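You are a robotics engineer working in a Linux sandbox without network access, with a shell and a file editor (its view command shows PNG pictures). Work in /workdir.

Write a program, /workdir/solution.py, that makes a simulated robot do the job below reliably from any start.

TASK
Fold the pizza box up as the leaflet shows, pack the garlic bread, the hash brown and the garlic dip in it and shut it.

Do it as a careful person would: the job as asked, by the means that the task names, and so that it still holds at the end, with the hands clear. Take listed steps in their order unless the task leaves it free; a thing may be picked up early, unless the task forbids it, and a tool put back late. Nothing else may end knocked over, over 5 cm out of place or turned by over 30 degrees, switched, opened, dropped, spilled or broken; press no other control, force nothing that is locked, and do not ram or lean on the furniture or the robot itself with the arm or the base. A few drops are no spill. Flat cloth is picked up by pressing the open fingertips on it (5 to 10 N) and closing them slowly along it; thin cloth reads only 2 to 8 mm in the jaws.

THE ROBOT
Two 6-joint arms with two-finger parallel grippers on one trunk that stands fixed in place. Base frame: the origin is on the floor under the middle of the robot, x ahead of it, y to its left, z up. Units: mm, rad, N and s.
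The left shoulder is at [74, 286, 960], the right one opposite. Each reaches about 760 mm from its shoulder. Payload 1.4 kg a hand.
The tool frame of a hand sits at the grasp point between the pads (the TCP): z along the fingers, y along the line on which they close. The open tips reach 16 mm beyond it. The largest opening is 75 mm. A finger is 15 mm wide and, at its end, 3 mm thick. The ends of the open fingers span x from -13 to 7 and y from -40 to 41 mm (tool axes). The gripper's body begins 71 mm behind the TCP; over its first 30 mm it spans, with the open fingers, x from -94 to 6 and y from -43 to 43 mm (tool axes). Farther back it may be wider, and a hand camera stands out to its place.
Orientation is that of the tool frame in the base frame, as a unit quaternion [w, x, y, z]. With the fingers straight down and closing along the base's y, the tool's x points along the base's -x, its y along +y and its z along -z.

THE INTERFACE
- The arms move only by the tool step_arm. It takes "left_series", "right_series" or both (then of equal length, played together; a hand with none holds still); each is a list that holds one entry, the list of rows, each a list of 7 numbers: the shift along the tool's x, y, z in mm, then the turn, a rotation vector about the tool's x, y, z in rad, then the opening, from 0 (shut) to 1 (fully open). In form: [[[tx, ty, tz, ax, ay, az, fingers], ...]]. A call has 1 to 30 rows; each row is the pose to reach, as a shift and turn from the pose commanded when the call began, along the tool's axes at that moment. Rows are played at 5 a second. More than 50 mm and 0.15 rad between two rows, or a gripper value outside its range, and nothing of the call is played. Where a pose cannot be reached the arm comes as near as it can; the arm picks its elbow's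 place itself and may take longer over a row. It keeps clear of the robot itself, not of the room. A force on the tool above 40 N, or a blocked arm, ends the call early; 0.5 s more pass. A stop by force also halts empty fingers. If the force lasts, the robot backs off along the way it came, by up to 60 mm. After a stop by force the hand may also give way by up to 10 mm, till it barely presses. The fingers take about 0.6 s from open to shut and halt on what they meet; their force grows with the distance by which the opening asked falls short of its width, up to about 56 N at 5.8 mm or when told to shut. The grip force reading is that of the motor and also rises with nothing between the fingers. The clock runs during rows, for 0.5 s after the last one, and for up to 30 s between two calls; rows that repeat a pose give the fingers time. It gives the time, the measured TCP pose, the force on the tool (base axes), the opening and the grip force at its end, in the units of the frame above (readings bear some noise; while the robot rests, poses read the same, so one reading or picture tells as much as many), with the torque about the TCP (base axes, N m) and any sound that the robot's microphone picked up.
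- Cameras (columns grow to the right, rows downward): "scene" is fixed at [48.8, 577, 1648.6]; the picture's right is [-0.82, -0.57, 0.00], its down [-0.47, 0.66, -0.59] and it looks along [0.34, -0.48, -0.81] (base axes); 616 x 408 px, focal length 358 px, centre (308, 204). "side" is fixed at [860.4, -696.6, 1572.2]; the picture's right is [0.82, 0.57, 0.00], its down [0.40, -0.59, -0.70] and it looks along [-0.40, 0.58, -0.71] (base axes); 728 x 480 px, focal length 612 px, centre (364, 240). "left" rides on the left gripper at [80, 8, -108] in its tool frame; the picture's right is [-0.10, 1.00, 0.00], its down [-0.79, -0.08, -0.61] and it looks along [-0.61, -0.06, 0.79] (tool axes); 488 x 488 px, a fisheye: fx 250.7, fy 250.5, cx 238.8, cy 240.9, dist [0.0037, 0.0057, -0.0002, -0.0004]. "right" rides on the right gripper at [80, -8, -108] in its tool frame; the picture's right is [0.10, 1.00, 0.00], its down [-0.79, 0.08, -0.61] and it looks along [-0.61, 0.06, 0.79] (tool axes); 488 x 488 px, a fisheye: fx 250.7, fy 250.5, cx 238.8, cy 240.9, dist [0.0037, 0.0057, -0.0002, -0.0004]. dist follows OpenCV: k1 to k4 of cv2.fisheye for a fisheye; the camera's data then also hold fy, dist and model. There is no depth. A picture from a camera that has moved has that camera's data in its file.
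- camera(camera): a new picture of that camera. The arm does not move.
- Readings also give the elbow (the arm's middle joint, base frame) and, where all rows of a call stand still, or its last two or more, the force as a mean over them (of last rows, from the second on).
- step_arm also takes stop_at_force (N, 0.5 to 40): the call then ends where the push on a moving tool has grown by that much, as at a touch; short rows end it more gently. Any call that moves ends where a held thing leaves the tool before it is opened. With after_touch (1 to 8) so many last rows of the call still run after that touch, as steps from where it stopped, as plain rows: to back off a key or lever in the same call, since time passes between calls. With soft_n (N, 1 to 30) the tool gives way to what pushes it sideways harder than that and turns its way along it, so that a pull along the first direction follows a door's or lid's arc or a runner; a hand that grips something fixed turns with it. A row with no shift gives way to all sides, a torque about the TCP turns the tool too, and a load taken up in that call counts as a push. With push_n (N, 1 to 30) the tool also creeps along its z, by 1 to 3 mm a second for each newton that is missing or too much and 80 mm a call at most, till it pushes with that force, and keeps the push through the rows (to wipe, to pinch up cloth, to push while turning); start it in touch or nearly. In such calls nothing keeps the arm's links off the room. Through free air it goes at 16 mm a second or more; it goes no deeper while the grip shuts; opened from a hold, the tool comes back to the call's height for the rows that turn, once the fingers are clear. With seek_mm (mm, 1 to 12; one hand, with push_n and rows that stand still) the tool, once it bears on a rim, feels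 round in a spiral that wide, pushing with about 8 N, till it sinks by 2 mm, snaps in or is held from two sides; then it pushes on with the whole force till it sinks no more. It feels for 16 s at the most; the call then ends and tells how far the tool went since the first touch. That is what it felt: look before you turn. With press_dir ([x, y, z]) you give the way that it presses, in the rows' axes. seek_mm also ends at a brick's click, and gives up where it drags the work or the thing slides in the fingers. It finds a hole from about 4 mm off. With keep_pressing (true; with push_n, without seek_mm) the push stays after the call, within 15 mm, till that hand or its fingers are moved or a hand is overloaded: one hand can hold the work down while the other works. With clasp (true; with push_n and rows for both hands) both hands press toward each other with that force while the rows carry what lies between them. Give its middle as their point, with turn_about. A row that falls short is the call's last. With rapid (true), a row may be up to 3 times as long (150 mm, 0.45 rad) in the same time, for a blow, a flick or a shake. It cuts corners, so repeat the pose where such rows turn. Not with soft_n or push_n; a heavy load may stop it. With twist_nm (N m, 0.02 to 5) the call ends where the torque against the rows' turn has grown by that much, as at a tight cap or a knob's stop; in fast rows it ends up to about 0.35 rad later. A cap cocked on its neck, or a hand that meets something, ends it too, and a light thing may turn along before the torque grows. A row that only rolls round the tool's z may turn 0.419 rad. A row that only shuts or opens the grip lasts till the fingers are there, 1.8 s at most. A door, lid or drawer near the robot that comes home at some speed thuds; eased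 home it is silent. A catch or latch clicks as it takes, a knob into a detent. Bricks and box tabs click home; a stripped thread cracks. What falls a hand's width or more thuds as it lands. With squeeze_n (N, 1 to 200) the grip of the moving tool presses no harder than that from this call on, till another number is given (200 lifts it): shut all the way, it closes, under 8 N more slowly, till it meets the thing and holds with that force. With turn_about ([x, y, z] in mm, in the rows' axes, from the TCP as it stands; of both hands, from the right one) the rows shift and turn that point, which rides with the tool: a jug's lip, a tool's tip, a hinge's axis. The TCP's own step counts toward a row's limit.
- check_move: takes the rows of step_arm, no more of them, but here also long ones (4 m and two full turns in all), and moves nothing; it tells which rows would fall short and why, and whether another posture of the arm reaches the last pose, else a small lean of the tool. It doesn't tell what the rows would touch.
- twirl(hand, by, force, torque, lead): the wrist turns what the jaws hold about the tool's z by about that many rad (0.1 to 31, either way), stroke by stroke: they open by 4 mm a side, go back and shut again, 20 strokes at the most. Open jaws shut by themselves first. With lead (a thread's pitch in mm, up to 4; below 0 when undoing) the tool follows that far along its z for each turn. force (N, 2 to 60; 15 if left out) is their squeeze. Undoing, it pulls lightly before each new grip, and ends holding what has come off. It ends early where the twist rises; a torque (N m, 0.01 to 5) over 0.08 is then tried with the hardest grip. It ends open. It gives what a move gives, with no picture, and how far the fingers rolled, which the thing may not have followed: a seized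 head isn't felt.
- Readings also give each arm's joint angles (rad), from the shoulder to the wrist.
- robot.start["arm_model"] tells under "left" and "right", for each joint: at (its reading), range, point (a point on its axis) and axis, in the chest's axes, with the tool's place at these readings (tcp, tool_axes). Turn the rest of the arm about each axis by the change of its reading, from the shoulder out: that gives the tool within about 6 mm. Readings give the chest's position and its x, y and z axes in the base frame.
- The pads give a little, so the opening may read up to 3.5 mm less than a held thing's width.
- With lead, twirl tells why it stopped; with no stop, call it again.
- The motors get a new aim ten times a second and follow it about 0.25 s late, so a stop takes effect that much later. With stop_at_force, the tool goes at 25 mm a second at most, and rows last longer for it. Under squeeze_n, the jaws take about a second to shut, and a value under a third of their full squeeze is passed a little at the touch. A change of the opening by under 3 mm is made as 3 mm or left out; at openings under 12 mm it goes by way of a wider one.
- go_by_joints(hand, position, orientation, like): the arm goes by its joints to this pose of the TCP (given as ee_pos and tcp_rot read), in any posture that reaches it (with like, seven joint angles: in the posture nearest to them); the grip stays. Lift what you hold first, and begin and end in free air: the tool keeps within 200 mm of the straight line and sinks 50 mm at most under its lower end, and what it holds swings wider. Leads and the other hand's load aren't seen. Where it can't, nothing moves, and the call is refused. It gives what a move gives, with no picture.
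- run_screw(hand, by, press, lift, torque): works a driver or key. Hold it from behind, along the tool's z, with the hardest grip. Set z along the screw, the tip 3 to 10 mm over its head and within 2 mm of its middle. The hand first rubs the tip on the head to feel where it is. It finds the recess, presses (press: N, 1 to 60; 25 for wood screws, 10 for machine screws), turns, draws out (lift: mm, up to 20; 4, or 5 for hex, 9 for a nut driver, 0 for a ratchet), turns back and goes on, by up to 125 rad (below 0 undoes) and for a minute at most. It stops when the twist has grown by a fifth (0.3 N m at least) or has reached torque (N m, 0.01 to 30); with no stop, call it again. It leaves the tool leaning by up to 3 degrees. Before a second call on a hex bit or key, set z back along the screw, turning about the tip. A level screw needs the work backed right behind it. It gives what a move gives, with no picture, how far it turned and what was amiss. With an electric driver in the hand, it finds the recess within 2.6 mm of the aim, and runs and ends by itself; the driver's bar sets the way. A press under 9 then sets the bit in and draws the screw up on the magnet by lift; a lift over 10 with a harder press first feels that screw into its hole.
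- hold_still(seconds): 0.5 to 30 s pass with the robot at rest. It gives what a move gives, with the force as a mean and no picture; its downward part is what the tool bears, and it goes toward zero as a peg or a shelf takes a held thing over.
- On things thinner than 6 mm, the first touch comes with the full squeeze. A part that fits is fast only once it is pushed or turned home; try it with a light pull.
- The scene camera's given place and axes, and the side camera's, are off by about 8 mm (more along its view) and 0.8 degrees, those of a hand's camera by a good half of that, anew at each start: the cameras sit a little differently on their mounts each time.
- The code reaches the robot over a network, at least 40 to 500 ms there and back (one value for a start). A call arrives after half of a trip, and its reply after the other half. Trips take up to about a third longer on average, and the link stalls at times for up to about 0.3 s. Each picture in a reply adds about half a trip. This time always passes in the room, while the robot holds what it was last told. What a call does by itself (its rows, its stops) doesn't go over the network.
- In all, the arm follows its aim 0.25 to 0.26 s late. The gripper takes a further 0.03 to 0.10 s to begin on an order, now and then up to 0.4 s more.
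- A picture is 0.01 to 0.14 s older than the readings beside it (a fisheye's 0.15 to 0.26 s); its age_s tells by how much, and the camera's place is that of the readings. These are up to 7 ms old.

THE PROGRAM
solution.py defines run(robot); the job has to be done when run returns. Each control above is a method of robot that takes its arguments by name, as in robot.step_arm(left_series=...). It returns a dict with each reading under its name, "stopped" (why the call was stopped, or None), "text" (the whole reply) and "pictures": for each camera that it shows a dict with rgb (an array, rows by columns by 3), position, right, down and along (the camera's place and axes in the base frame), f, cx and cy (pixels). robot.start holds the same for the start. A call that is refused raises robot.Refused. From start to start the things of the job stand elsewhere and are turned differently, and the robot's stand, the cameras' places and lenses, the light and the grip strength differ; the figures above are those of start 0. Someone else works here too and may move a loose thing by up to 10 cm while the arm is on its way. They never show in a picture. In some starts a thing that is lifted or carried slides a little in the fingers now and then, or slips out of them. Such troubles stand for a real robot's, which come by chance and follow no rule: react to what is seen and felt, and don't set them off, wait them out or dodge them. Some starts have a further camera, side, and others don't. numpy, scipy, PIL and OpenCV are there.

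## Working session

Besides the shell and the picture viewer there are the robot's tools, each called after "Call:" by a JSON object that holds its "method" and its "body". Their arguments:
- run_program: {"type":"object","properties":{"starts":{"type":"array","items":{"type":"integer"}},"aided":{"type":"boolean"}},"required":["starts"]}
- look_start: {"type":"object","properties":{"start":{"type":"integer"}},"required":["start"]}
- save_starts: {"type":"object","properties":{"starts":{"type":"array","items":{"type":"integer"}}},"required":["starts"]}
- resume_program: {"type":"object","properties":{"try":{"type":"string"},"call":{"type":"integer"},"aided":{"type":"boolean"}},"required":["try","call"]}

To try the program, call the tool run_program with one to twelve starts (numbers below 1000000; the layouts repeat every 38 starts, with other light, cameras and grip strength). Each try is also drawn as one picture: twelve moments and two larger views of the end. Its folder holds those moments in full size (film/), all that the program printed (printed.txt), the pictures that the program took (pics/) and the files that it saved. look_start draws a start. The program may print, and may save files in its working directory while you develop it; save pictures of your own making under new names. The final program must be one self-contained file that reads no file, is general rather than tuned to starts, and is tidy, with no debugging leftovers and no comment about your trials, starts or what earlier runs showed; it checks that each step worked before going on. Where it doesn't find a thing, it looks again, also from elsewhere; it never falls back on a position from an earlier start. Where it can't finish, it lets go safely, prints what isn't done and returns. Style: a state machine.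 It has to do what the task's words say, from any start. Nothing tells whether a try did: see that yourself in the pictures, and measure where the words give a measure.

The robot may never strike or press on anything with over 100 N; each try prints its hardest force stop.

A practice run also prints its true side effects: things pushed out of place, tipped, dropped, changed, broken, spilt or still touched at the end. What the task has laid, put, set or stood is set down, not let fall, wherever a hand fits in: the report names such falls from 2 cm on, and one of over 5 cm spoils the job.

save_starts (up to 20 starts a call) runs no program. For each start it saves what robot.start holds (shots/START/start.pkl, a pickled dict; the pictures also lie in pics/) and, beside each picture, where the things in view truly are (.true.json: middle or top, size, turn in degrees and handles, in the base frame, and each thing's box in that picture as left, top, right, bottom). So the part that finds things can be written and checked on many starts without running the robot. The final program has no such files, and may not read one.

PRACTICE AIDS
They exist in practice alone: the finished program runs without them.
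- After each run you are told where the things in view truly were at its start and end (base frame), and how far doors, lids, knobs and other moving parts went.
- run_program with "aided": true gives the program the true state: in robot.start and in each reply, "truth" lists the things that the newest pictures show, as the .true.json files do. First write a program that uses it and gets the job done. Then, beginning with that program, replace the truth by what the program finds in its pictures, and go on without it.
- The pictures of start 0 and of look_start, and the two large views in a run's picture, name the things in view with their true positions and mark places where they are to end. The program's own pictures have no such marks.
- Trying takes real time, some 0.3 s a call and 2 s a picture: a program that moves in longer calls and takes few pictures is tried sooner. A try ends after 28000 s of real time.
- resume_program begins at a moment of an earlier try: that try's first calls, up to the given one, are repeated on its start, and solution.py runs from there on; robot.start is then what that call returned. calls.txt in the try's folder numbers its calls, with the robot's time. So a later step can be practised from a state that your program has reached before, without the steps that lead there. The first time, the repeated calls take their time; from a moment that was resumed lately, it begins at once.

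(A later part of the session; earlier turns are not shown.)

View /workdir/view/m.png

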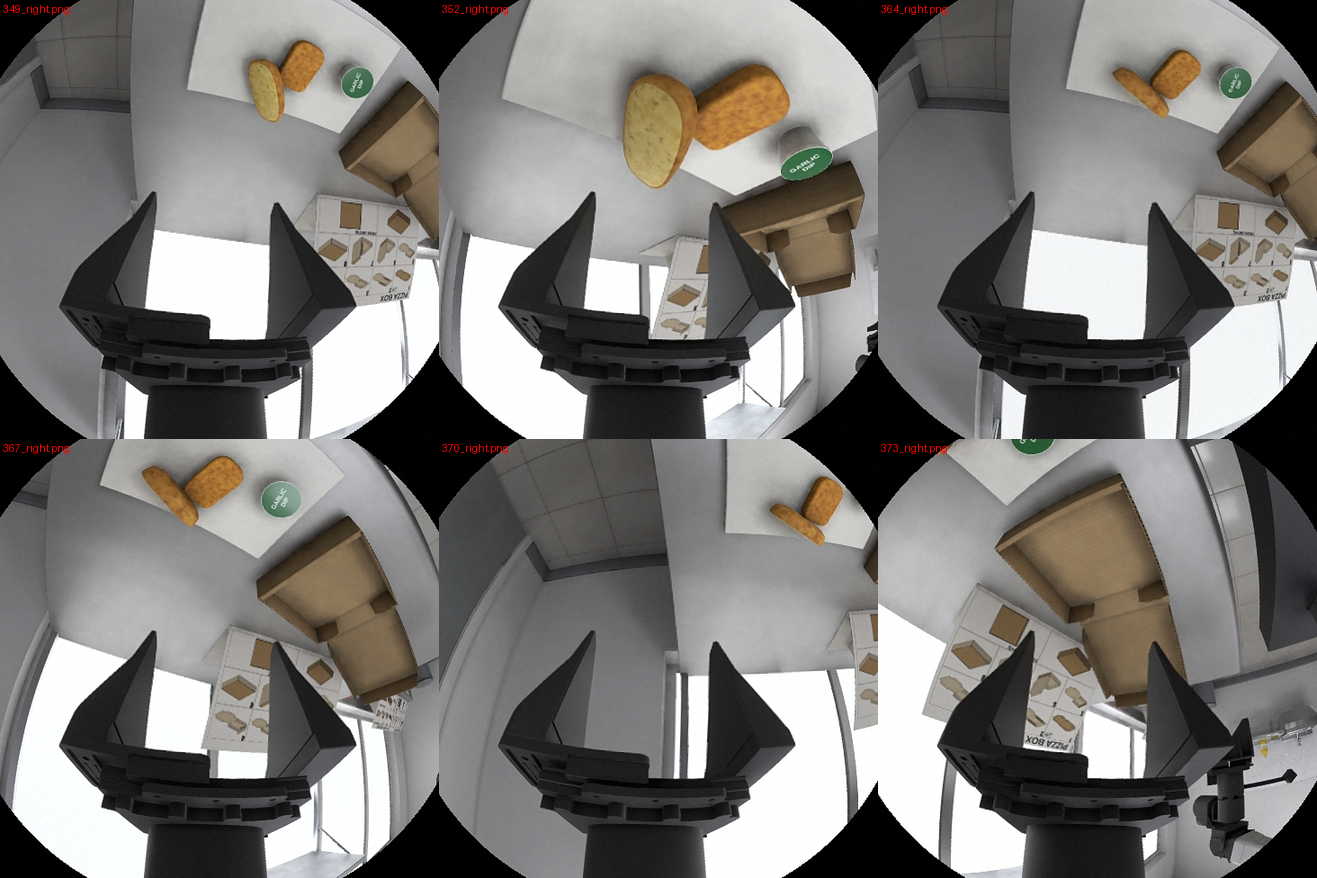

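```bash
cd /workdir && wc -l src/*.py && cat src/g_space.py
```

```text
   113 src/a_geometry.py
   133 src/b_box.py
   236 src/c_vision.py
   159 src/d_arm.py
   141 src/e_belief.py
   111 src/f_robot.py
   129 src/g_space.py
    97 src/h_survey.py
   174 src/i_hands.py
   394 src/j_steps.py
   378 src/k_tray.py
   310 src/l_lid.py
   180 src/m_job.py
  2555 total


# --------------------------------------------------------------------------
# Room for the hands and the box.  Whatever stands above the table is a cloud of points.
# --------------------------------------------------------------------------

def post(x, y, radius, low, high):
    return np.array([(x + radius * cosd(a), y + radius * sind(a), z)
                     for a in range(0, 360, 30) for z in np.arange(low, high + 1, 20)])


SHELF_FRONT, SHELF_END, SHELF_LOW, SHELF_HIGH = 174, 425, 790, 862        # the beam that carries the arms
SHELF_LENGTH = np.linspace(-SHELF_END, SHELF_END, 71)
TRUNK = np.vstack([lattice([SHELF_FRONT], SHELF_LENGTH, np.linspace(SHELF_LOW, SHELF_HIGH, 3)),
                   lattice(np.arange(60, SHELF_FRONT, 20), SHELF_LENGTH[::2], [SHELF_HIGH]),
                   post(60, 300, 74, 860, 1000), post(60, -300, 74, 860, 1000), post(-40, 0, 45, 860, 1400)])

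LEAFLET_FACE = turn(Y, 30)
LEAFLET = lattice([0], np.linspace(-225, 225, 24), np.linspace(0, 310, 17)) @ LEAFLET_FACE.T - 12 * X
BOARD_TOP = TABLE + 10
BOARD = lattice(np.linspace(-150, 150, 16), np.linspace(-112, 112, 12), [BOARD_TOP - TABLE + 3])

Food = namedtuple('Food', 'length width height squareness hues saturation slot')
FOODS = {'garlic bread': Food(104, 49, 21, 2.6, (70, 92), 0.36, (42, 5)),
         'hash brown': Food(76, 48, 18, 4.5, (48, 71), 0.56, (-42, 47)),
         'garlic dip': Food(53, 53, 28, 2.0, (115, 175), 0.07, (-42, -40))}


def food_outline(food, grown=0.0):
    round_ = np.array([(cosd(a), sind(a)) for a in range(0, 360, 12)])
    half = np.array([food.length, food.width]) / 2 + grown
    return np.c_[half * round_ / np.linalg.norm(round_, food.squareness, axis=1, keepdims=True), np.zeros(len(round_))]


def food_cloud(food, where):
    rings = ((0, food.height / 3), (0, food.height), (-12, food.height))
    return apply(where, np.vstack([food_outline(food, grown) + height * Z for grown, height in rings]))


def panel_points(panel, spacing):
    ring = np.vstack([np.linspace(a, b, 1 + math.ceil(np.linalg.norm(b - a) / 6))[:-1]
                      for a, b in zip(panel.hull, np.roll(panel.hull, -1, 0))])
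    low, high = panel.hull.min(0), panel.hull.max(0)
    inner = lattice(np.arange(low[0], high[0], spacing), np.arange(low[1], high[1], spacing), [0])[:, :2]
    inner = inner[(inner @ panel.normals.T < panel.offsets - 2).all(1)]
    return np.c_[np.vstack([ring, inner]), np.full(len(ring) + len(inner), CARD / 2)]


PANEL_POINTS = {name: panel_points(panel, 16) for name, panel in PANELS.items()}


def box_cloud(box, folds, without=()):
    return np.vstack([box[:3, 3]] + [apply(box @ panel_pose(name, folds), points)
                                     for name, points in PANEL_POINTS.items() if name not in without])


class Room:
    """What stands round the box: the table's edge, the leaflet, the board, and the food on it."""

    def __init__(self):
        self.edge, self.leaflet, self.board, self.foods = SHELF_FRONT, None, None, {}
        self.packed = {}        # the food in the box, with its pose in the box's frame
        self.update()

    def note_food(self, name, where=None, box=None):
        """Notes where a food is, or forgets it."""
        self.foods.pop(name, None)
        self.packed.pop(name, None)
        if where is not None and (np.abs((inverse(box) @ where)[:2, 3]) < 85).all():
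            self.packed[name] = inverse(box) @ where
        elif where is not None:
            self.foods[name] = where
        self.update()

    def update(self):
        things = (self.leaflet, LEAFLET), (self.board, BOARD)
        self.fixed = np.vstack([TRUNK] + [apply(where, cloud) for where, cloud in things if where is not None])
        self.cloud = np.vstack([self.fixed] + [food_cloud(FOODS[name], where) for name, where in self.foods.items()])
        self.tree = cKDTree(self.cloud)

    def box_margin(self, box, folds, held):
        """How far the box stays from all else and, unless it is held, from toppling off the table."""
        cloud = box_cloud(box, folds)
        distance = self.tree.query(cloud[::2], distance_upper_bound=40)[0].min()
        free = max(distance - 14, 0.3 * distance)
        return free if held else min(free, cloud[:, 0].mean() - self.edge - 40)


FINGER_PLANES = [ConvexHull(hull).equations for hull in hand_hulls(0)[2:4]]
BODY_PLANES = [ConvexHull(hull).equations for hull in hand_hulls(0)[4:]]
BODY_CORNERS = np.vstack(hand_hulls(0)[4:])
WRIST_BLOCKS = np.array([[(-34, -34, -32), (96, 34, 52)], [(-42, -44, 30), (42, 44, 112)]], float)


def wrist_pose(chain, tool):
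    _, _, neck, wrist = chain.shape(tool[None])[1][0]
    side, up = unit(np.cross(Z, wrist - chain.points[0])), unit(neck - wrist)
    return pose(wrist, np.column_stack([np.cross(side, up), side, up]))


def arm_hulls(chain, tool, width):
    """Convex pieces of a whole arm, in the base frame."""
    _, elbow, neck, _ = chain.shape(tool[None])[1][0]
    ball = 48 * np.vstack([np.eye(3), -np.eye(3)])
    return ([apply(tool, hull) for hull in hand_hulls(width)]
            + [apply(wrist_pose(chain, tool), lattice(*block.T)) for block in WRIST_BLOCKS]
            + [np.vstack([elbow + ball, neck + ball])])


def filled(hulls):
    """Points all through convex pieces."""
    return np.vstack([np.linspace(a, b, 2 + int(np.linalg.norm(b - a) / 30))
                      for hull in hulls for a, b in itertools.combinations(hull, 2)])


def clearance(chain, tool, width, cloud):
    """How far (mm, up to 40) a hand and its wrist stay from the cloud, and all but the fingers from the table."""
    wrist = wrist_pose(chain, tool)
    cloud = cloud[cloud[:, 2] > TABLE + CARD]
    points = apply(inverse(wrist), cloud)
    room = min(40.0, apply(tool, BODY_CORNERS)[:, 2].min() - TABLE - CARD, wrist[2, 3] - TABLE - 45,
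               *(np.maximum(low - points, points - high).max(1).min() for low, high in WRIST_BLOCKS))
    points = apply(inverse(tool), cloud)
    points = points[(np.abs(points - [0, 0, -75]) < [140, 105, 132]).all(1)]
    if len(points):
        folded = np.c_[points[:, 0], np.abs(points[:, 1]) - finger_offset(width), points[:, 2]]
        for planes, spots in [(p, folded) for p in FINGER_PLANES] + [(p, points) for p in BODY_PLANES]:
            room = min(room, (spots @ planes[:, :3].T + planes[:, 3]).max(1).min())
    return room
```

```bash
cd /workdir && cat src/m_job.py
```

```text
# --------------------------------------------------------------------------
# The survey, and the job as a state machine
# --------------------------------------------------------------------------

def sight_food(hands, view, name, middle, reach):
    """Looks for a food in one view: in the box, on the board or on the table.  Notes and gives its pose, or None."""
    room, box, foot = hands.room, hands.belief.box(), BOARD_TOP
    for _ in range(2):
        where, score = find_food(view, FOODS[name], foot, middle, reach)
        middle, reach = where[:2, 3], 24
        if (np.abs(apply(inverse(box), where[:3, 3])[:2]) < 100).all():
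            foot = TABLE + CARD
        elif room.board is not None and (np.abs(apply(inverse(room.board), where[:3, 3])) > BOARD.max(0))[:2].any():
            foot = TABLE
    where = where if score > 0.58 else None
    room.note_food(name, where, box)
    return where


def locate_foods(hands, names):
    """Looks from above with the right hand, then with the fixed cameras, till all these foods are seen."""
    def views():
        for y in (-250, -120, -380, hands.belief.place()[1]):
            yield from map(hands.view, hands.tour('right', np.array([420, y, TABLE]), [(250, 0, 22, 0)]))
        hands.park('right')
        yield from (hands.view(hands.picture(camera)) for camera in hands.fixed)

    hands.park('left')
    for view in views():
        names = [name for name in names if sight_food(hands, view, name, (480, -130), 380) is None]
        if not names:
            return
    raise Failed(f'the {" and the ".join(names)} cannot be found')


class Survey(Step):
    """Finds the blank and what stands round it, and measures the arms and cameras against the blank."""

    attempts, finished = 3, False

    def done(self):
        return self.finished

    def find_blank(self, pictures):
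        found = [find_box(self.hands.view(picture), {}, at(420, 150), (200, 250, 60)) for picture in pictures]
        place, score = max(found, key=lambda result: result[1])
        self.belief.expect_box(place, 15)
        return score > 0.5

    def measure(self, hand, spot):
        """Gives the pictures that were taken on the way."""
        pictures, seen = [], 0
        for picture in self.hands.tour(hand, apply(self.belief.box(), spot)):
            if hand not in self.hands.mounted:
                self.hands.fit_mount(picture)
            seen += self.hands.recognise(picture)
            pictures.append(picture)
        if seen < 2:
            raise Failed(f'the {hand} hand does not see the blank')
        return pictures

    def run(self):
        hands, room = self.hands, self.room
        pictures = [hands.picture(camera) for camera in (*HANDS, *hands.fixed)]
        for picture in pictures[:2]:
            hands.fit_mount(picture)
        if not self.find_blank(pictures):
            hands.park(*HANDS)
            if not self.find_blank([hands.picture(camera) for camera in ('left', *hands.fixed)]):
                raise Failed('the blank cannot be found')
        pictures = pictures[:1] + self.measure('left', (0, 0, 0))
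        ahead = [*hands.tour('left', np.array([330, 250, TABLE]), [(260, 0, 65, 0)])]
        hands.park(*HANDS)
        fixed = [hands.picture(camera) for camera in hands.fixed]
        for picture in fixed:
            hands.recognise(picture)
        place, score = find_leaflet([hands.view(picture) for picture in ahead + fixed])
        room.leaflet = placed(at(*place)) if score > 0.45 else None
        pictures += fixed + [hands.picture(hand) for hand in HANDS]
        room.edge = find_table_edge([hands.view(picture) for picture in pictures], self.belief.place()[0] - 120)[0]
        room.update()
        self.measure('right', (-20, -170, 0))
        locate_foods(hands, list(FOODS))
        spots = np.array([where[:2, 3] for where in room.foods.values()])
        row = np.linalg.svd(spots - spots.mean(0))[2][0]
        room.board = placed(at(*spots.mean(0), math.degrees(math.atan2(row[1], row[0]))))
        room.update()
        self.finished = True

    def recover(self):
        self.hands.park(*HANDS)


class Job:
    """The state machine.  A state is left for the next once its step is seen to be done; where the step fails,
    the hands are freed and the machine goes on from the state that is named for that, or from the same."""

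    def __init__(self, robot):
        self.robot, self.hands = robot, Hands(robot)
        table = [
            # state, its step, and the state after a failure
            ('survey', Survey),
            ('lift the near ear', partial(LiftEar, end='-')),
            ('start the near side', partial(StartSide, end='-'), 'lift the near ear'),
            ('lift the far ear', partial(LiftEar, end='+')),
            ('start the far side', partial(StartSide, end='+'), 'lift the far ear'),
            ('fold the far side', partial(FoldSide, end='+'), 'lift the far ear'),
            ('fold the near side', partial(FoldSide, end='-'), 'lift the near ear'),
            ('fold the far front ear', partial(FoldEar, name='front ear+')),
            ('fold the near front ear', partial(FoldEar, name='front ear-')),
            ('fold the far back ear', partial(FoldEar, name='back ear+')),
            ('fold the near back ear', partial(FoldEar, name='back ear-')),
            ('raise the front wall', RaiseFront),
            ('crease the rim', CreaseRim, 'raise the front wall'),
            ('roll the front wall over', RollFront, 'fold the far side'),
            ('press the tabs home', PressRim, 'roll the front wall over'),
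            ('raise the back wall', RaiseBack),
            ('press the rim level', PressRim),
            ('take the box up', TakeBox),
            ('fold the first wing', partial(FoldWing, end='-'), 'take the box up'),
            ('fold the second wing', partial(FoldWing, end='+'), 'take the box up'),
            ('put the box down', PutBox),
            ('fold the flap', FoldFlap),
            ('set the box ready', Align),
            *((f'pack the {name}', partial(Pack, name=name)) for name in FOODS),
            ('shut the lid', Shut, 'fold the flap'),
        ]
        self.states = [state for state, *_ in table]
        self.steps = {state: step(self.hands) for state, step, *_ in table}
        self.after_success = dict(zip(self.states, self.states[1:] + [None]))
        self.after_failure = {state: (*back, state)[0] for state, _, *back in table}
        self.attempts = Counter()

    def advance(self, state):
        """Works at a state once, and gives the next."""
        step = self.steps[state]
        if step.done():
            return self.after_success[state]
        if self.attempts[state] >= step.attempts:
            raise Failed(f'cannot {state}')
        try:
            self.attempts[state] += 1
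            step.run()
        except Moved as trouble:
            print(f'{state}: {trouble}')
            self.attempts[state] -= 0.7
        except (Failed, self.robot.Refused) as trouble:
            print(f'{state}: {trouble}')
            self.recover(step)
            return self.after_failure[state]
        return state

    def recover(self, step):
        for _ in range(2):
            with contextlib.suppress(Failed, self.robot.Refused):
                return step.recover()
        return step.recover()

    def run(self):
        state = self.states[0]
        try:
            while state is not None:
                state = self.advance(state)
            print('The box is folded, packed and shut.')
        except (Failed, self.robot.Refused) as trouble:
            print(f'Giving up: {trouble}.  Not done: ' + ', '.join(self.states[self.states.index(state):]) + '.')
        self.withdraw()

    def withdraw(self):
        park, state = self.hands.park, 'put the box down'
        for move in (partial(park, 'right'), partial(self.advance, state), self.steps[state].release,
                     partial(park, 'left')):
            with contextlib.suppress(Failed, self.robot.Refused):
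                move()


def run(robot):
    Job(robot).run()
```

```bash
cd /workdir && sed -n '/^class Shut/,$p' src/l_lid.py; cat src/h_survey.py | sed -n '/^def find_food/,/^def find_l/p'
```

```text
class Shut(Step):
    """The left hand pushes the lid over.  The right holds the rim at a slant, and the flap slides in on its finger."""

    station, touching, spot = at(365, 145, -15), tuple(PANELS), (0, -40, 50)
    options = choices(flip={-1: 0, 1: 3}, lean={24: 0, 12: 1, 0: 2})
    #          the lid's fold, how far from its crease it is pushed, the fingers' slope
    LOWERING = [(22, 162, 48), (30, 153, 50), (38, 144, 52), (46, 135, 54), (54, 126, 56), (62, 118, 58), (70, 110, 60)]
    SHUT = {'back': 88.0, 'lid': 93.0, 'flap': 86.0, 'back ear-': 89.0, 'back ear+': 89.0}
    SPRUNG = [dict(zip(('back', 'lid', 'flap'), folds))
              for folds in ((52.0, 54.0, 62.0), (70.0, 57.0, 62.0), (88.0, 60.0, 62.0), (88.0, 80.0, 88.0))]

    def done(self):
        return self.angle('back') + self.angle('lid') > 175

    def ajar(self):
        return self.angle('back') + self.angle('lid') > 164

    @staticmethod
    def pusher(box, lean, back, lid, far, slope, force=2.0):
        """The shut fingers on the outside of the lid."""
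        panel = box @ panel_pose('lid', {'back': back, 'lid': lid})
        axes = box[:3, :3] @ tool_axes(turn(Y, -lean) @ [0, -cosd(slope), -sind(slope)], -X)
        off, rest = max(0, slope - back - lid + 9), FLAP_V - LID_V - far + 1.5
        tip = apply(panel, [-35, LID_V + far + rest * (1 - cosd(off)), -2.5 - rest * sind(off)])
        return Stop(at_tip(tip, axes), 0, force * panel[:3, 2])

    @staticmethod
    def guide(box, flip):
        return box @ at_tip([0, -101.3, 41.3], tool_axes([0, sind(30), -cosd(30)], flip * X))

    def course(self):
        back, lid = self.angle('back'), self.angle('lid')
        rising = [(mix(back, 88, k), mix(lid, max(lid, 16), k), 186 - 16 * k, 68 - 20 * k)
                  for k in np.linspace(0, 1, 7)]
        return rising + rising[-1:] + [(90, *stage) for stage in self.LOWERING if stage[0] > lid]

    def moments(self, place, flip, lean):
        box = placed(place)
        moments = [self.moment(self.pusher(box, lean, back, lid, *more).tool, 0, box,
                               self.folds({'back': back, 'lid': lid}))
                   for back, lid, *more in self.course()[::2] + [(90, 90, 106, 60)]]
        if self.ajar():
            return moments[-1:]
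        return moments + [self.moment(pose(25 * box[:3, 1]) @ moments[0].tool, 0, box)] + [
            self.moment(backed(self.guide(box, flip), back), 36, box, None, apply(box, RIM), 'right', FRONT_PARTS)
            for back in (0, 60, 100)]

    def lower(self, flip, lean):
        """Brings the lid down till the flap is behind the front wall."""
        hands, right = self.hands, partial(self.hands.trace, 'right', gripping=False)
        self.approach(backed(self.guide(self.belief.box(), flip), 60), 36, 'right')
        box = self.belief.box()
        guide = self.guide(box, flip)
        right([Stop(guide, pace=20), Stop(guide), Stop(guide, 24, rows=2), Stop(guide, 0)], squeeze_n=14)
        hands.expect_width('right', 10.5, 21, 'rim')
        right([Stop(guide, push=1.5 * box[:3, 1] - 7 * Z, rows=3)])
        stages = self.course() + [(90, lid, 106, 60, 3) for lid in (73, 76, 78, 80, 82, 84, 84, 84)]
        stops = [self.pusher(box, lean, *stage) for stage in stages]
        hands.travel('left', pose(25 * box[:3, 1]) @ stops[0].tool, 0)
        self.begin(self.SHUT)
        hands.trace('left', stops, gripping=False)
        loose = pose(-2 * box[:3, 1]) @ hands.tool('right')
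        right([Stop(loose, rows=2), Stop(loose, hands.width('right') + 7, rows=2), Stop(backed(loose, 25), rows=2),
               Stop(backed(loose, 100), 36)])

    def act(self, flip, lean):
        hands, ajar = self.hands, self.ajar()
        hands.park('left')
        if ajar:
            self.approach(raised(self.pusher(self.belief.box(), lean, 90, 90, 106, 60).tool, 70), 0)
            self.begin(self.SHUT)
        else:
            self.lower(flip, lean)
        stops = [self.pusher(self.belief.box(), lean, 90, lid, 106, 60, force)
                 for lid, force in ((87, 4), (90, 5), (90, 10), (90, 10))]
        hands.trace('left', stops, gripping=False)
        hands.wait(20 if ajar else 6)
        pressing = stops[-1].tool
        hands.trace('left', [Stop(raised(pressing, 25), rows=2), Stop(raised(pressing, 90))], gripping=False)
        hands.park('left')
        self.review(self.belief.place(), 5.0, self.SPRUNG, 'scene' if ajar else 'right')
        if not self.done():
            raise Failed('the lid has not stayed shut')

    def recover(self):
        for hand in HANDS[::-1]:
            self.hands.let_go(hand)
        self.hands.park(*HANDS)
        self.review(self.belief.place(), 6.0, self.SPRUNG if self.after else (), 'scene')


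class Align(Shut):
    """Brings the empty box to where it can be shut."""

    ready = False

    def done(self):
        return self.ready

    def act(self, **option):
        self.ready = True


class Pack(Step):
    """Sets a food down at a free slot in the box."""

    hand, attempts = 'right', 6
    SLOTS = list(itertools.product((-42, 42, 0), (47, -40, 5)))
    DETOURS = [0 * X] + [far * turn(Z, angle) @ X for far in (70, 130) for angle in range(0, 360, 30)]

    def __init__(self, hands, name):
        super().__init__(hands)
        self.name, self.food = name, FOODS[name]

    def done(self):
        return self.name in self.room.packed

    def other_foods(self):
        """Their points, on the table and in the box."""
        foods = {**self.room.foods, **{name: self.belief.box() @ where for name, where in self.room.packed.items()}}
        return np.vstack([TRUNK[:1]] + [food_cloud(FOODS[name], foods[name]) for name in foods if name != self.name])

    def obstacles(self):
        return np.vstack([self.room.fixed[self.room.fixed[:, 2] > BOARD_TOP + 4], self.other_foods()])

    def ways(self):
        """The grips and slots to choose from."""
        food, others = self.food, cKDTree(apply(inverse(self.belief.box()), self.other_foods()))
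        free = [slot for slot in dict.fromkeys([food.slot, *self.SLOTS]) if abs(slot[1]) + food.length / 2 < 90 and
                others.query(food_cloud(food, pose([*slot, CARD], turn(Z, 90))))[0].min() > 12]
        if food.length > food.width:
            spins = {whole + off: abs(off) / 2 for off in (0, -14, 14, -27, 27) for whole in (0, 180)}
            turns = {90: 0, 75: 1, 105: 1, 60: 3}
        else:
            spins, turns = dict.fromkeys(range(0, 360, 20), 0), {90: 0, 70: 0, 110: 0, 50: 0.5, 30: 1}
        return choices(spin=spins, tilt={22: 0, 12: 1, 30: 1, 0: 2, 38: 2, 45: 4},
                       cant={0: 0, -5: 2, 5: 2, -9: 5, 9: 5},
                       shift={0: 0, -18: 3, -26: 6} if food.length > 90 else {0: 0}, laid=turns,
                       slot=dict(zip(free, (0, 14, 16))))

    def tools(self, box, spin, tilt, cant, shift, laid, slot):
        """The tool where it takes the food and where it sets it down, and the food's pose there."""
        low = 4 + 4 * sind(tilt) + 25 * abs(sind(cant))
        grip = at_tip([shift + (7 - low / 2) * sind(tilt) / cosd(tilt), 0, low],
                      turn(X, cant) @ turn(Y, -tilt) @ tool_axes(-Z, -X))
        goal, spun = box @ pose([*slot, CARD], turn(Z, laid)), pose(axes=turn(Z, spin))
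        return self.room.foods[self.name] @ spun @ grip, goal @ grip, goal @ inverse(spun)

    def moments(self, place, **option):
        box = placed(place)
        take, put, _ = self.tools(box, **option)
        return [self.moment(raised(tool, lift), width, box)
                for tool, width in ((take, 70), (put, self.food.width + 12)) for lift in (0, 67)]

    def run(self):
        if self.name not in self.room.foods:
            locate_foods(self.hands, [self.name])
        if not self.done():
            self.options = self.ways()
            super().run()

    def route(self, take, put):
        """The poses through which the food is carried: over the table and, where there is room, round other food."""
        chain, box, cloud = self.hands.chains['right'], self.belief.box(), self.obstacles()
        held = apply(inverse(take), food_cloud(self.food, self.room.foods[self.name]))[::3]
        below = [(cKDTree(points[:, :2]), weight) for points, weight in
                 ((self.other_foods(), 8), (box_cloud(box, self.belief.folds, ('floor',)), 3))]

        def cost(a, b):
            tools = list(map(chain.sweep(a, b), np.linspace(0, 1, 3 + int(gap(a, b)[0] / 30))))
            if self.hands.margin([self.moment(tool, self.food.width, box) for tool in tools], 0, cloud) <= 0:
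                return np.inf
            spots = [apply(tool, held)[:, :2] for tool in tools]
            risks = [30 * (spot[:, 0].mean() < self.room.edge + 25) +
                     sum(weight for tree, weight in below if tree.query(spot)[0].min() < 12) for spot in spots]
            return np.linalg.norm(np.diff(np.mean(spots, 1), axis=0), axis=1).sum() * (1 + np.mean(risks))

        start, end = raised(take, 56), raised(put, 63)
        outs = [(cost(start, via), via) for via in (pose(shift) @ start for shift in self.DETOURS)]
        ins = [(cost(via, end), via) for via in (pose(-far * box[:3, 1]) @ end for far in (0, 110, 190))]
        (_, out), (_, into) = min(itertools.product(outs, ins),
                                  key=lambda pair: pair[0][0] + pair[1][0] + cost(pair[0][1], pair[1][1]))
        return [start, out, into, end, end]

    def spy(self, expected):
        """Looks whether the food is where it is expected; it is forgotten unless it is seen.

        The hand's camera looks at a slant, so it tells little of how far off the food is.
        """
        view = self.hands.view(self.hands.picture('right'))
        found = sight_food(self.hands, view, self.name, expected[:2, 3], 36)
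        if found is None:
            raise Moved(f'the {self.name} is not where it was')
        sight, shift = unit((found - view[1])[:3, 3] * [1, 1, 0]), (found - expected)[:3, 3]
        turned = (heading(found) - heading(expected) + 90) % 180 - 90 if self.food.length > self.food.width else 0
        if np.linalg.norm(shift) > 18 or abs(turned) > 12:
            raise Moved(f'the {self.name} has moved')
        where = pose(found[:3, 3] - 0.65 * (shift @ sight) * sight, turn(Z, heading(expected) + turned))
        self.room.note_food(self.name, where, self.belief.box())

    def act(self, **option):
        hands, width = self.hands, self.food.width
        hands.travel('right', raised(self.tools(self.belief.box(), **option)[0], 60))
        self.spy(self.room.foods[self.name])
        take, put, _ = self.tools(self.belief.box(), **option)
        hands.trace('right', [Stop(take, pace=20), Stop(take), Stop(take, width + 12), Stop(take, 0)], squeeze_n=5)
        self.holds()
        hands.trace('right', [Stop(tool, pace=24, swing=True) for tool in self.route(take, put)])
        self.holds()
        if not hands.look('right'):
            hands.look('scene')
        _, put, laid = self.tools(self.belief.box(), **option)
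        hands.trace('right', [Stop(raised(put, 63)), Stop(raised(put, 2), pace=20), Stop(raised(put, 2)),
                              Stop(raised(put, 2), width + 12, rows=2), Stop(raised(put, 65), pace=25),
                              Stop(raised(put, 65), OPEN, rows=2)])
        self.spy(laid)

    def holds(self):
        self.hands.expect_width('right', self.food.width - 16, self.food.width + 14, self.name)

    def recover(self):
        self.room.note_food(self.name)
        super().recover()
def find_food(view, food, foot, middle, reach):
    """Looks for the outline of a food that stands at the height `foot`; gives its pose and the agreement."""
    layer = coloured(view[0], food.hues, food.saturation)
    level = (foot - TABLE + food.height * (0.6 if food.squareness > 4 else 1)) * Z
    inside, outside = (np.vstack([food_outline(food, grown)[k % 2::2] for k, grown in enumerate(rings)]) + level
                       for rings in ((-14, -7, -3), (2, 6, 12)))
    place, score = find_pattern([view], [layer], inside, outside, [*middle, 0],
                                (reach, reach, 90 * (food.length > food.width)), (12, 12, 18))
    return pose([*place[:2], foot], turn(Z, place[2])), score


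DRAWINGS = [(a, h) for a in (-152, -54, 49, 153) for h in (134, 221)] + [(-100, 45), (102, 45)]


def find_leaflet(views):
```

```bash
cd /workdir && cat dev/rig.py; cat dev/mk
```

```text
# ---------------- dev rig: only logs; the job does not use the truth ----------------
import pickle,os,time,zlib,base64,traceback
np.set_printoptions(suppress=True,precision=1,linewidth=200)
TN={'left side':'side-','right side':'side+','left front ear':'front ear-','right front ear':'front ear+','left back ear':'back ear-','right back ear':'back ear+','front wall':'front','wall top':'top','inner wall':'inner','back wall':'back','lid':'lid','lid flap':'flap','left lid wing':'wing-','right lid wing':'wing+'}
SHORT=lambda k:k.replace('front ear','fe').replace('back ear','be').replace('side','s').replace('wing','w')
class Spy:
    def __init__(s,robot):
        s.r=robot; s.start=robot.start; s.Refused=robot.Refused; s.log=[]; s.truth={}; s.note(robot.start); s.n=0; s.job=None; s.snaps={}; s.lines=[]; s.looks=[]; s.t=robot.start.get('t',0); s.state=''; s.depth=0; s.aim={}
    def off(s,hand): return apply(inverse(s.aim[hand])@s.job.hands.tool(hand),TIP)-TIP
    def say(s,*a): s.lines.append(' '.join(map(str,a))); open('log.txt','a').write(s.lines[-1]+'\n')
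    def snap(s,state):
        h=s.job.hands; d={k:v for k,v in vars(h).items() if k not in('robot','belief','chains','reply','room')}
        s.snaps[s.n]=pickle.dumps(dict(hands=d,belief={k:v for k,v in vars(h.belief).items() if k!='chains'},room={k:getattr(h.room,k) for k in('edge','leaflet','board','foods','packed')},reply={k:v for k,v in h.reply.items() if k not in('pictures','truth')},truth=s.truth,model=s.model,state=state,attempts=dict(s.job.attempts)))
    def note(s,r):
        s.fresh=set()
        for t in r.get('truth') or []: s.truth[t['name']]=t; s.fresh.add(t['name'])
    def __getattr__(s,name):
        def call(**kw):
            r=getattr(s.r,name)(**kw); s.note(r); s.n+=1; s.t=r.get('t',s.t)
            e=dict(n=s.n,name=name,kw=kw,reply={k:v for k,v in r.items() if k not in('pictures','truth')},true=dict(s.truth),state=s.state)
            for l in r['text'].split('\n'):
                if any(w in l for w in('click','thud','crack','heard','leant')): s.say('   SOUND @%d'%s.n,l[:100])
            if name=='step_arm':
                h='left' if 'left_series' in kw else 'right'; F=np.array(r[h+'_force'])
                if VERBOSE or np.linalg.norm(F)>30: s.say('     @%d %s %d rows w%.1f F'%(s.n,h,len(kw[h+'_series'][0]),r[h+'_gripper_width']),F,s.show())
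            s.log.append(e); return r
        return call
    def folds(s): return {v:s.truth['pizza box '+k]['now'] for k,v in TN.items() if 'pizza box '+k in s.truth}
    def place(s): t=s.truth.get('pizza box'); return np.array([*t['centre'][:2],(t['yaw']+270)%360-270,t['tilt']]) if t else np.zeros(4)
    def show(s,names=None): return ' '.join(f'{SHORT(k)}={v:.0f}' for k,v in s.folds().items() if (k in names if names is not None else abs(v)>=2))+' box %.0f %.0f %.0f %.0f'%tuple(s.place())
    def save(s): pickle.dump(dict(log=s.log,snaps=s.snaps,model=s.model,looks=s.looks),open('log.pkl','wb'))
VERBOSE=False; STOP_AT=None
def instrument(spy):
    def wrap(cls,name):
        def deco(f): old=getattr(cls,name); setattr(cls,name,lambda self,*a,**k:f(old,self,*a,**k))
        return deco
    @wrap(Hands,'recognise')
    def _(old,h,picture,guesses=()):
        b=h.belief; fits=[]; fit0=Belief.fit; prior=dict(state=b.state.copy(),cov=b.covariance.astype(np.float32),folds=dict(b.folds),doubts=dict(b.doubts))
        Belief.fit=lambda *a:(fits.append(fit0(*a)),fits[-1])[1]
        try: ok=old(h,picture,guesses)
        finally: Belief.fit=fit0
        f=max(fits,key=lambda f:f.score); T=spy.folds(); e=b.place()[:3]-spy.place()[:3]
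        spy.looks.append(dict(n=spy.n,camera=picture.camera,angles=picture.angles,usable=np.packbits(picture.usable),guesses=list(guesses),ok=ok,share=f.share,count=f.count,true=T,place=spy.place(),held=h.grip is not None,after=dict(b.folds),err=e,**prior))
        off=' '.join('%s %.0f/%.0f'%(SHORT(k),b.folds[k],T[k]) for k in T if abs(b.folds[k]-T[k])>5)
        spy.say('   look @%d %s %s %.2f %d%s'%(spy.n,picture.camera,'ok' if ok else 'NO',f.share,f.count,' wide' if len(fits)>1+len(guesses) else ''),*((e,off) if T else ())); return ok
    @wrap(Step,'choose')
    def _(old,step,moving=None):
        spy.depth+=1; t=time.time()
        try: c=old(step,moving)
        finally: spy.depth-=1
        if not spy.depth:
            m=c and step.hands.margin(step.moments(step.belief.place() if c[1] is None else c[1],**c[0]),-99,step.obstacles())
            spy.say('   plan',type(step).__name__,*((*c[0].values(),'' if c[1] is None else 'at %s'%c[1][:4],'m%.0f'%m) if c else ('NONE',)),'%.0fs'%(time.time()-t) if time.time()-t>3 else '')
        return c
    @wrap(Body,'trace')
    def _(old,b,hand,stops,**k): spy.aim[hand]=stops[-1].tool; return old(b,hand,stops,**k)
    @wrap(Body,'expect_width')
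    def _(old,b,hand,low,high,what): spy.say('   width %s %.1f'%(what,b.width(hand)),b.load(hand)[:3],'off',spy.off(hand),spy.show()); return old(b,hand,low,high,what)
    for cls in (Step,Survey):
        @wrap(cls,'recover')
        def _(old,step): spy.say('   FAIL',sys.exc_info()[1],'|',spy.show()); return old(step)
    @wrap(Job,'advance')
    def _(old,job,state):
        if job.steps[state].done():
            if state=='survey':
                r=job.hands.room; spy.say('   room',r.edge,None if r.leaflet is None else place_of(r.leaflet)[:3],place_of(r.board)[:3],*[(r.foods[k][:2,3]-spy.truth[k]['centre'][:2]) for k in r.foods if k in spy.truth])
            return old(job,state)
        spy.snap(state); spy.state=state
        if state==STOP_AT: raise Failed('dev stop')
        spy.say(f'== {state} #{job.attempts[state]+1:.0f} @{spy.n} t={spy.t:.0f}'); after=old(job,state); spy.say('   ->',spy.show()); spy.save(); return after
import sys
def run(robot):
    spy=Spy(robot); instrument(spy)
    if 'RESUME' in globals():
        d=pickle.loads(zlib.decompress(base64.b64decode(RESUME[1]))); spy.n=RESUME[0]; spy.truth={**d['truth'],**spy.truth}; spy.model=d['model']
        def init(h,robot):
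            vars(h).update(d['hands']); h.robot=robot; h.reply=d['reply']; h.chains={k:Chain(spy.model[k],np.array([0,0,960.])) for k in HANDS}
            h.belief=Belief(h.chains); vars(h.belief).update(d['belief']); h.room=Room(); vars(h.room).update(d['room']); h.room.update()
        Hands.__init__=init; job=Job(spy); job.attempts.update({k:v for k,v in d['attempts'].items() if k!=d['state']}); job.steps['survey'].finished=True
        first=job.advance; job.states=job.states[job.states.index(d['state']):]
    else: spy.model=robot.start['arm_model']; job=Job(spy)
    spy.job=job
    try:
        job.run(); job.hands.picture('scene'); spy.say('END t=%.0f'%spy.t,spy.show(),*[apply(inverse(placed(at(*spy.place()[:3]))),spy.truth[k]['centre']) for k in FOODS if k in spy.truth])
    except Exception: spy.say('CRASH',traceback.format_exc()); print('CRASH')
    finally: spy.save()
#!/bin/bash
# dev/mk final | dev/mk [-s "stop state"] [-v] [run call]
cd /workdir
if [ "$1" = final ]; then cat src/*.py > solution.py; exit; fi
cat src/*.py dev/rig.py > solution.py
while true; do case "$1" in
 -s) echo "STOP_AT='$2'" >> solution.py; shift 2;;
 -v) echo "VERBOSE=True" >> solution.py; shift;;
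 -x) cat "$2" >> solution.py; shift 2;;
 *) break;; esac; done
if [ -n "$1" ]; then python3 - "$1" "$2" >> solution.py <<'P'
import sys,pickle,base64,zlib,glob
D=pickle.load(open(glob.glob(f'/workdir/runs/{sys.argv[1]}*/log.pkl')[0],'rb')); n=int(sys.argv[2])
print('RESUME=',(n,base64.b64encode(zlib.compress(D['snaps'][n]))))
P
fi
```

```bash
cd /workdir && sed -n '/^class Step/,/^class Drag/p' src/j_steps.py; sed -n '/^class FoldFlap/,/^class Shut/p' src/l_lid.py; grep -n "LID_V\|FLAP_V\|^RIM\|SIDE_U\|FRONT_V\|BACK_V" src/b_box.py | head
```

```text
class Step:
    """A state of the job.

    It can be done in several ways, its `options`.  `moments` tells how one would go with the box at some
    place, so that a way with room is picked, if need be with the box near its `station`; `act` goes that way.
    """

    hand, station, touching, attempts = 'left', None, (), 5
    options = choices()
    spot = (0, 0, 0)        # where on the box the step's work shows

    def __init__(self, hands):
        self.hands, self.belief, self.room = hands, hands.belief, hands.room
        self.before, self.after = {}, {}

    def angle(self, name):
        return self.belief.folds[name]

    def folds(self, changes):
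        return {**self.belief.folds, **changes}

    def moment(self, tool, width, box, folds=None, bears=None, hand=None, touching=None):
        return Moment(hand or self.hand, tool, width, box, folds or self.belief.folds,
                      self.touching if touching is None else touching, bears, self.hands.grip is not None)

    def obstacles(self):
        return self.room.cloud

    def suits(self, place):
        """Whether the step makes sense at all with the box at this place."""
        return True

    def mover(self, place):
        if self.hands.grip is not None:
            return Carry(self.hands, place)
        return (Slide if self.angle('inner') > 75 and self.angle('front') > 82 else Drag)(self.hands, place)

    def choose(self, moving=None):
        """The best option for its cost, and the place that it needs the box at, if that is worth `moving` it."""
        here, cloud = self.belief.place(), self.obstacles()
        places = [(0, None)] + [(moving + cost, self.station + shift) for cost, shift in (SHIFTS if moving else [])]
        pairs = [(far + cost, k, option) for k, (far, _) in enumerate(places) for cost, option in self.options]
        best, choice, reachable = -np.inf, None, {0: self.suits(here)}
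        for cost, k, option in sorted(pairs, key=lambda pair: pair[0]):
            if AMPLE - cost <= best:
                break
            place, floor = places[k][1], max(LEAST if moving else 0, best + cost)
            if reachable.get(k, True):
                margin = self.hands.margin(self.moments(place if k else here, **option), floor, cloud)
                if margin > floor and k not in reachable:
                    reachable[k] = self.mover(place).choose() is not None
                if margin > floor and reachable[k]:
                    best, choice = margin - cost, (option, place)
        return choice

    def prepare(self):
        for moving in (4, 8, 16, None) if self.station is not None else (None,):
            choice = self.choose(moving)
            if choice is None:
                raise Failed('there is no room for the hands')
            option, place = choice
            if place is None:
                return option
            self.mover(place).run()

    def run(self):
        self.before, self.after = {}, {}
        option = self.prepare()
        self.hands.park(OTHER[self.hand])
        self.act(**option)

    def approach(self, tool, opening, hand=None):
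        """Brings a hand near, and from there takes a last look at the box."""
        hand, planned = hand or self.hand, self.belief.box()
        self.hands.travel(hand, tool, opening)
        if not (self.hands.look(hand) or self.hands.look('scene')):
            raise Failed('the box is not seen where it was')
        if (np.array(gap(planned, self.belief.box())) > [15, 0.09]).any():
            raise Moved('the box has moved')

    def begin(self, outcome):
        """From here on the folds may be anywhere between what they were and this outcome."""
        self.before, self.after = {name: self.angle(name) for name in outcome}, outcome

    def review(self, place, doubt=6.0, guesses=(), camera=None):
        """Looks how the step has left the box: at this place with the folds it aimed at, or as in the guesses."""
        self.belief.expect_box(place)
        self.belief.expect_folds(self.after, doubt)
        if not self.hands.look(camera or self.hand, guesses):
            self.hands.inspect(self.hand, self.spot, guesses)

    def recover(self):
        """After a failure: frees the hands, and sees what has become of the box."""
        free = HANDS[::-1] if self.hands.grip is None else ['right']
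        for hand in free:
            self.hands.let_go(hand)
        self.hands.park(OTHER[free[-1]])
        self.belief.expect_box(self.belief.place() * (1 if self.hands.grip is not None else at(1, 1, 1)))
        for name in self.after:
            a, b = self.before[name], self.after[name]
            self.belief.expect_folds({name: (a + b) / 2}, max(6.0, abs(a - b) / 6))
        guesses = [self.before, self.after] if self.after else []
        if self.angle('back') > 15:        # a raised lid is most of what shows, and is easily pushed
            self.belief.expect_folds({name: self.angle(name) for name in ('back', 'lid')}, 6.0)
            guesses += [{'back': self.angle('back') + off} for off in (-10, 10)]
        self.hands.inspect(free[-1], self.spot, guesses)


class Drag(Step):
class FoldFlap(Bend):
    """The flap is left a little short of square, so that it will wedge against the front wall."""

    panel, station, touching, spot = 'flap', at(365, 145, -15), FoldWing.touching, (0, 320, 100)
    opening, leaving, setting = 56, 40, 6
    options = choices(slant={50: 0, 70: 0, 90: 0}, u={0: 0, -40: 1}, flip=EITHER_WAY, first={20: 0, 0: 0},
                      lower={0: 0, 8: 2, 16: 5})

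    def done(self):
        return self.angle('flap') > 68 or self.angle('back') + self.angle('lid') > 164

    def course(self, place, slant, u, flip, first, lower):
        back = self.angle('back')
        steps = (back, max(first, self.angle('flap'))), (back - lower, 132), (back, KEEPS * 132)
        return (pinch((u, FLAP_V + 16), (cosd(slant), -sind(slant)), flip),
                [self.scene(place, {'back': wall, 'flap': flap}) for wall, flap in steps])

    def outcome(self, keys):
        return {'flap': 78.0, 'back': self.angle('back'), 'lid': self.angle('lid')}


class Shut(Step):
9:SIDE_U, SIDE_EDGE_U, EAR_V = 101.5, 149.7, 103.2
10:FRONT_V, TOP_V, INNER_V, INNER_EDGE_V = -106.5, -154.5, -161.2, -207.0
11:BACK_V, LID_V, FLAP_V, FLAP_EDGE_V = 106.9, 154.7, 358.2, 398.5
13:WALL = SIDE_EDGE_U - SIDE_U
50:    corners = [(SIDE_U, FRONT_V), (SIDE_U, -EAR_V)], [(SIDE_U, EAR_V), (SIDE_U, BACK_V)]
55:        'front': Panel('floor', across(SIDE_U, FRONT_V), both([(103, FRONT_V), (103, TOP_V)])),
58:        'back': Panel('floor', across(SIDE_U, BACK_V), both([(103, BACK_V), (103, LID_V)])),
59:        'lid': Panel('back', across(WING_U, LID_V),
60:                     both([(WING_U, LID_V), (WING_U, 161)]) + both([(WING_U, 352), (WING_U, FLAP_V)])),
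61:        'flap': Panel('lid', across(93, FLAP_V), both([(93, FLAP_V), (81.5, FLAP_EDGE_V), (0, FLAP_EDGE_V)])),
```

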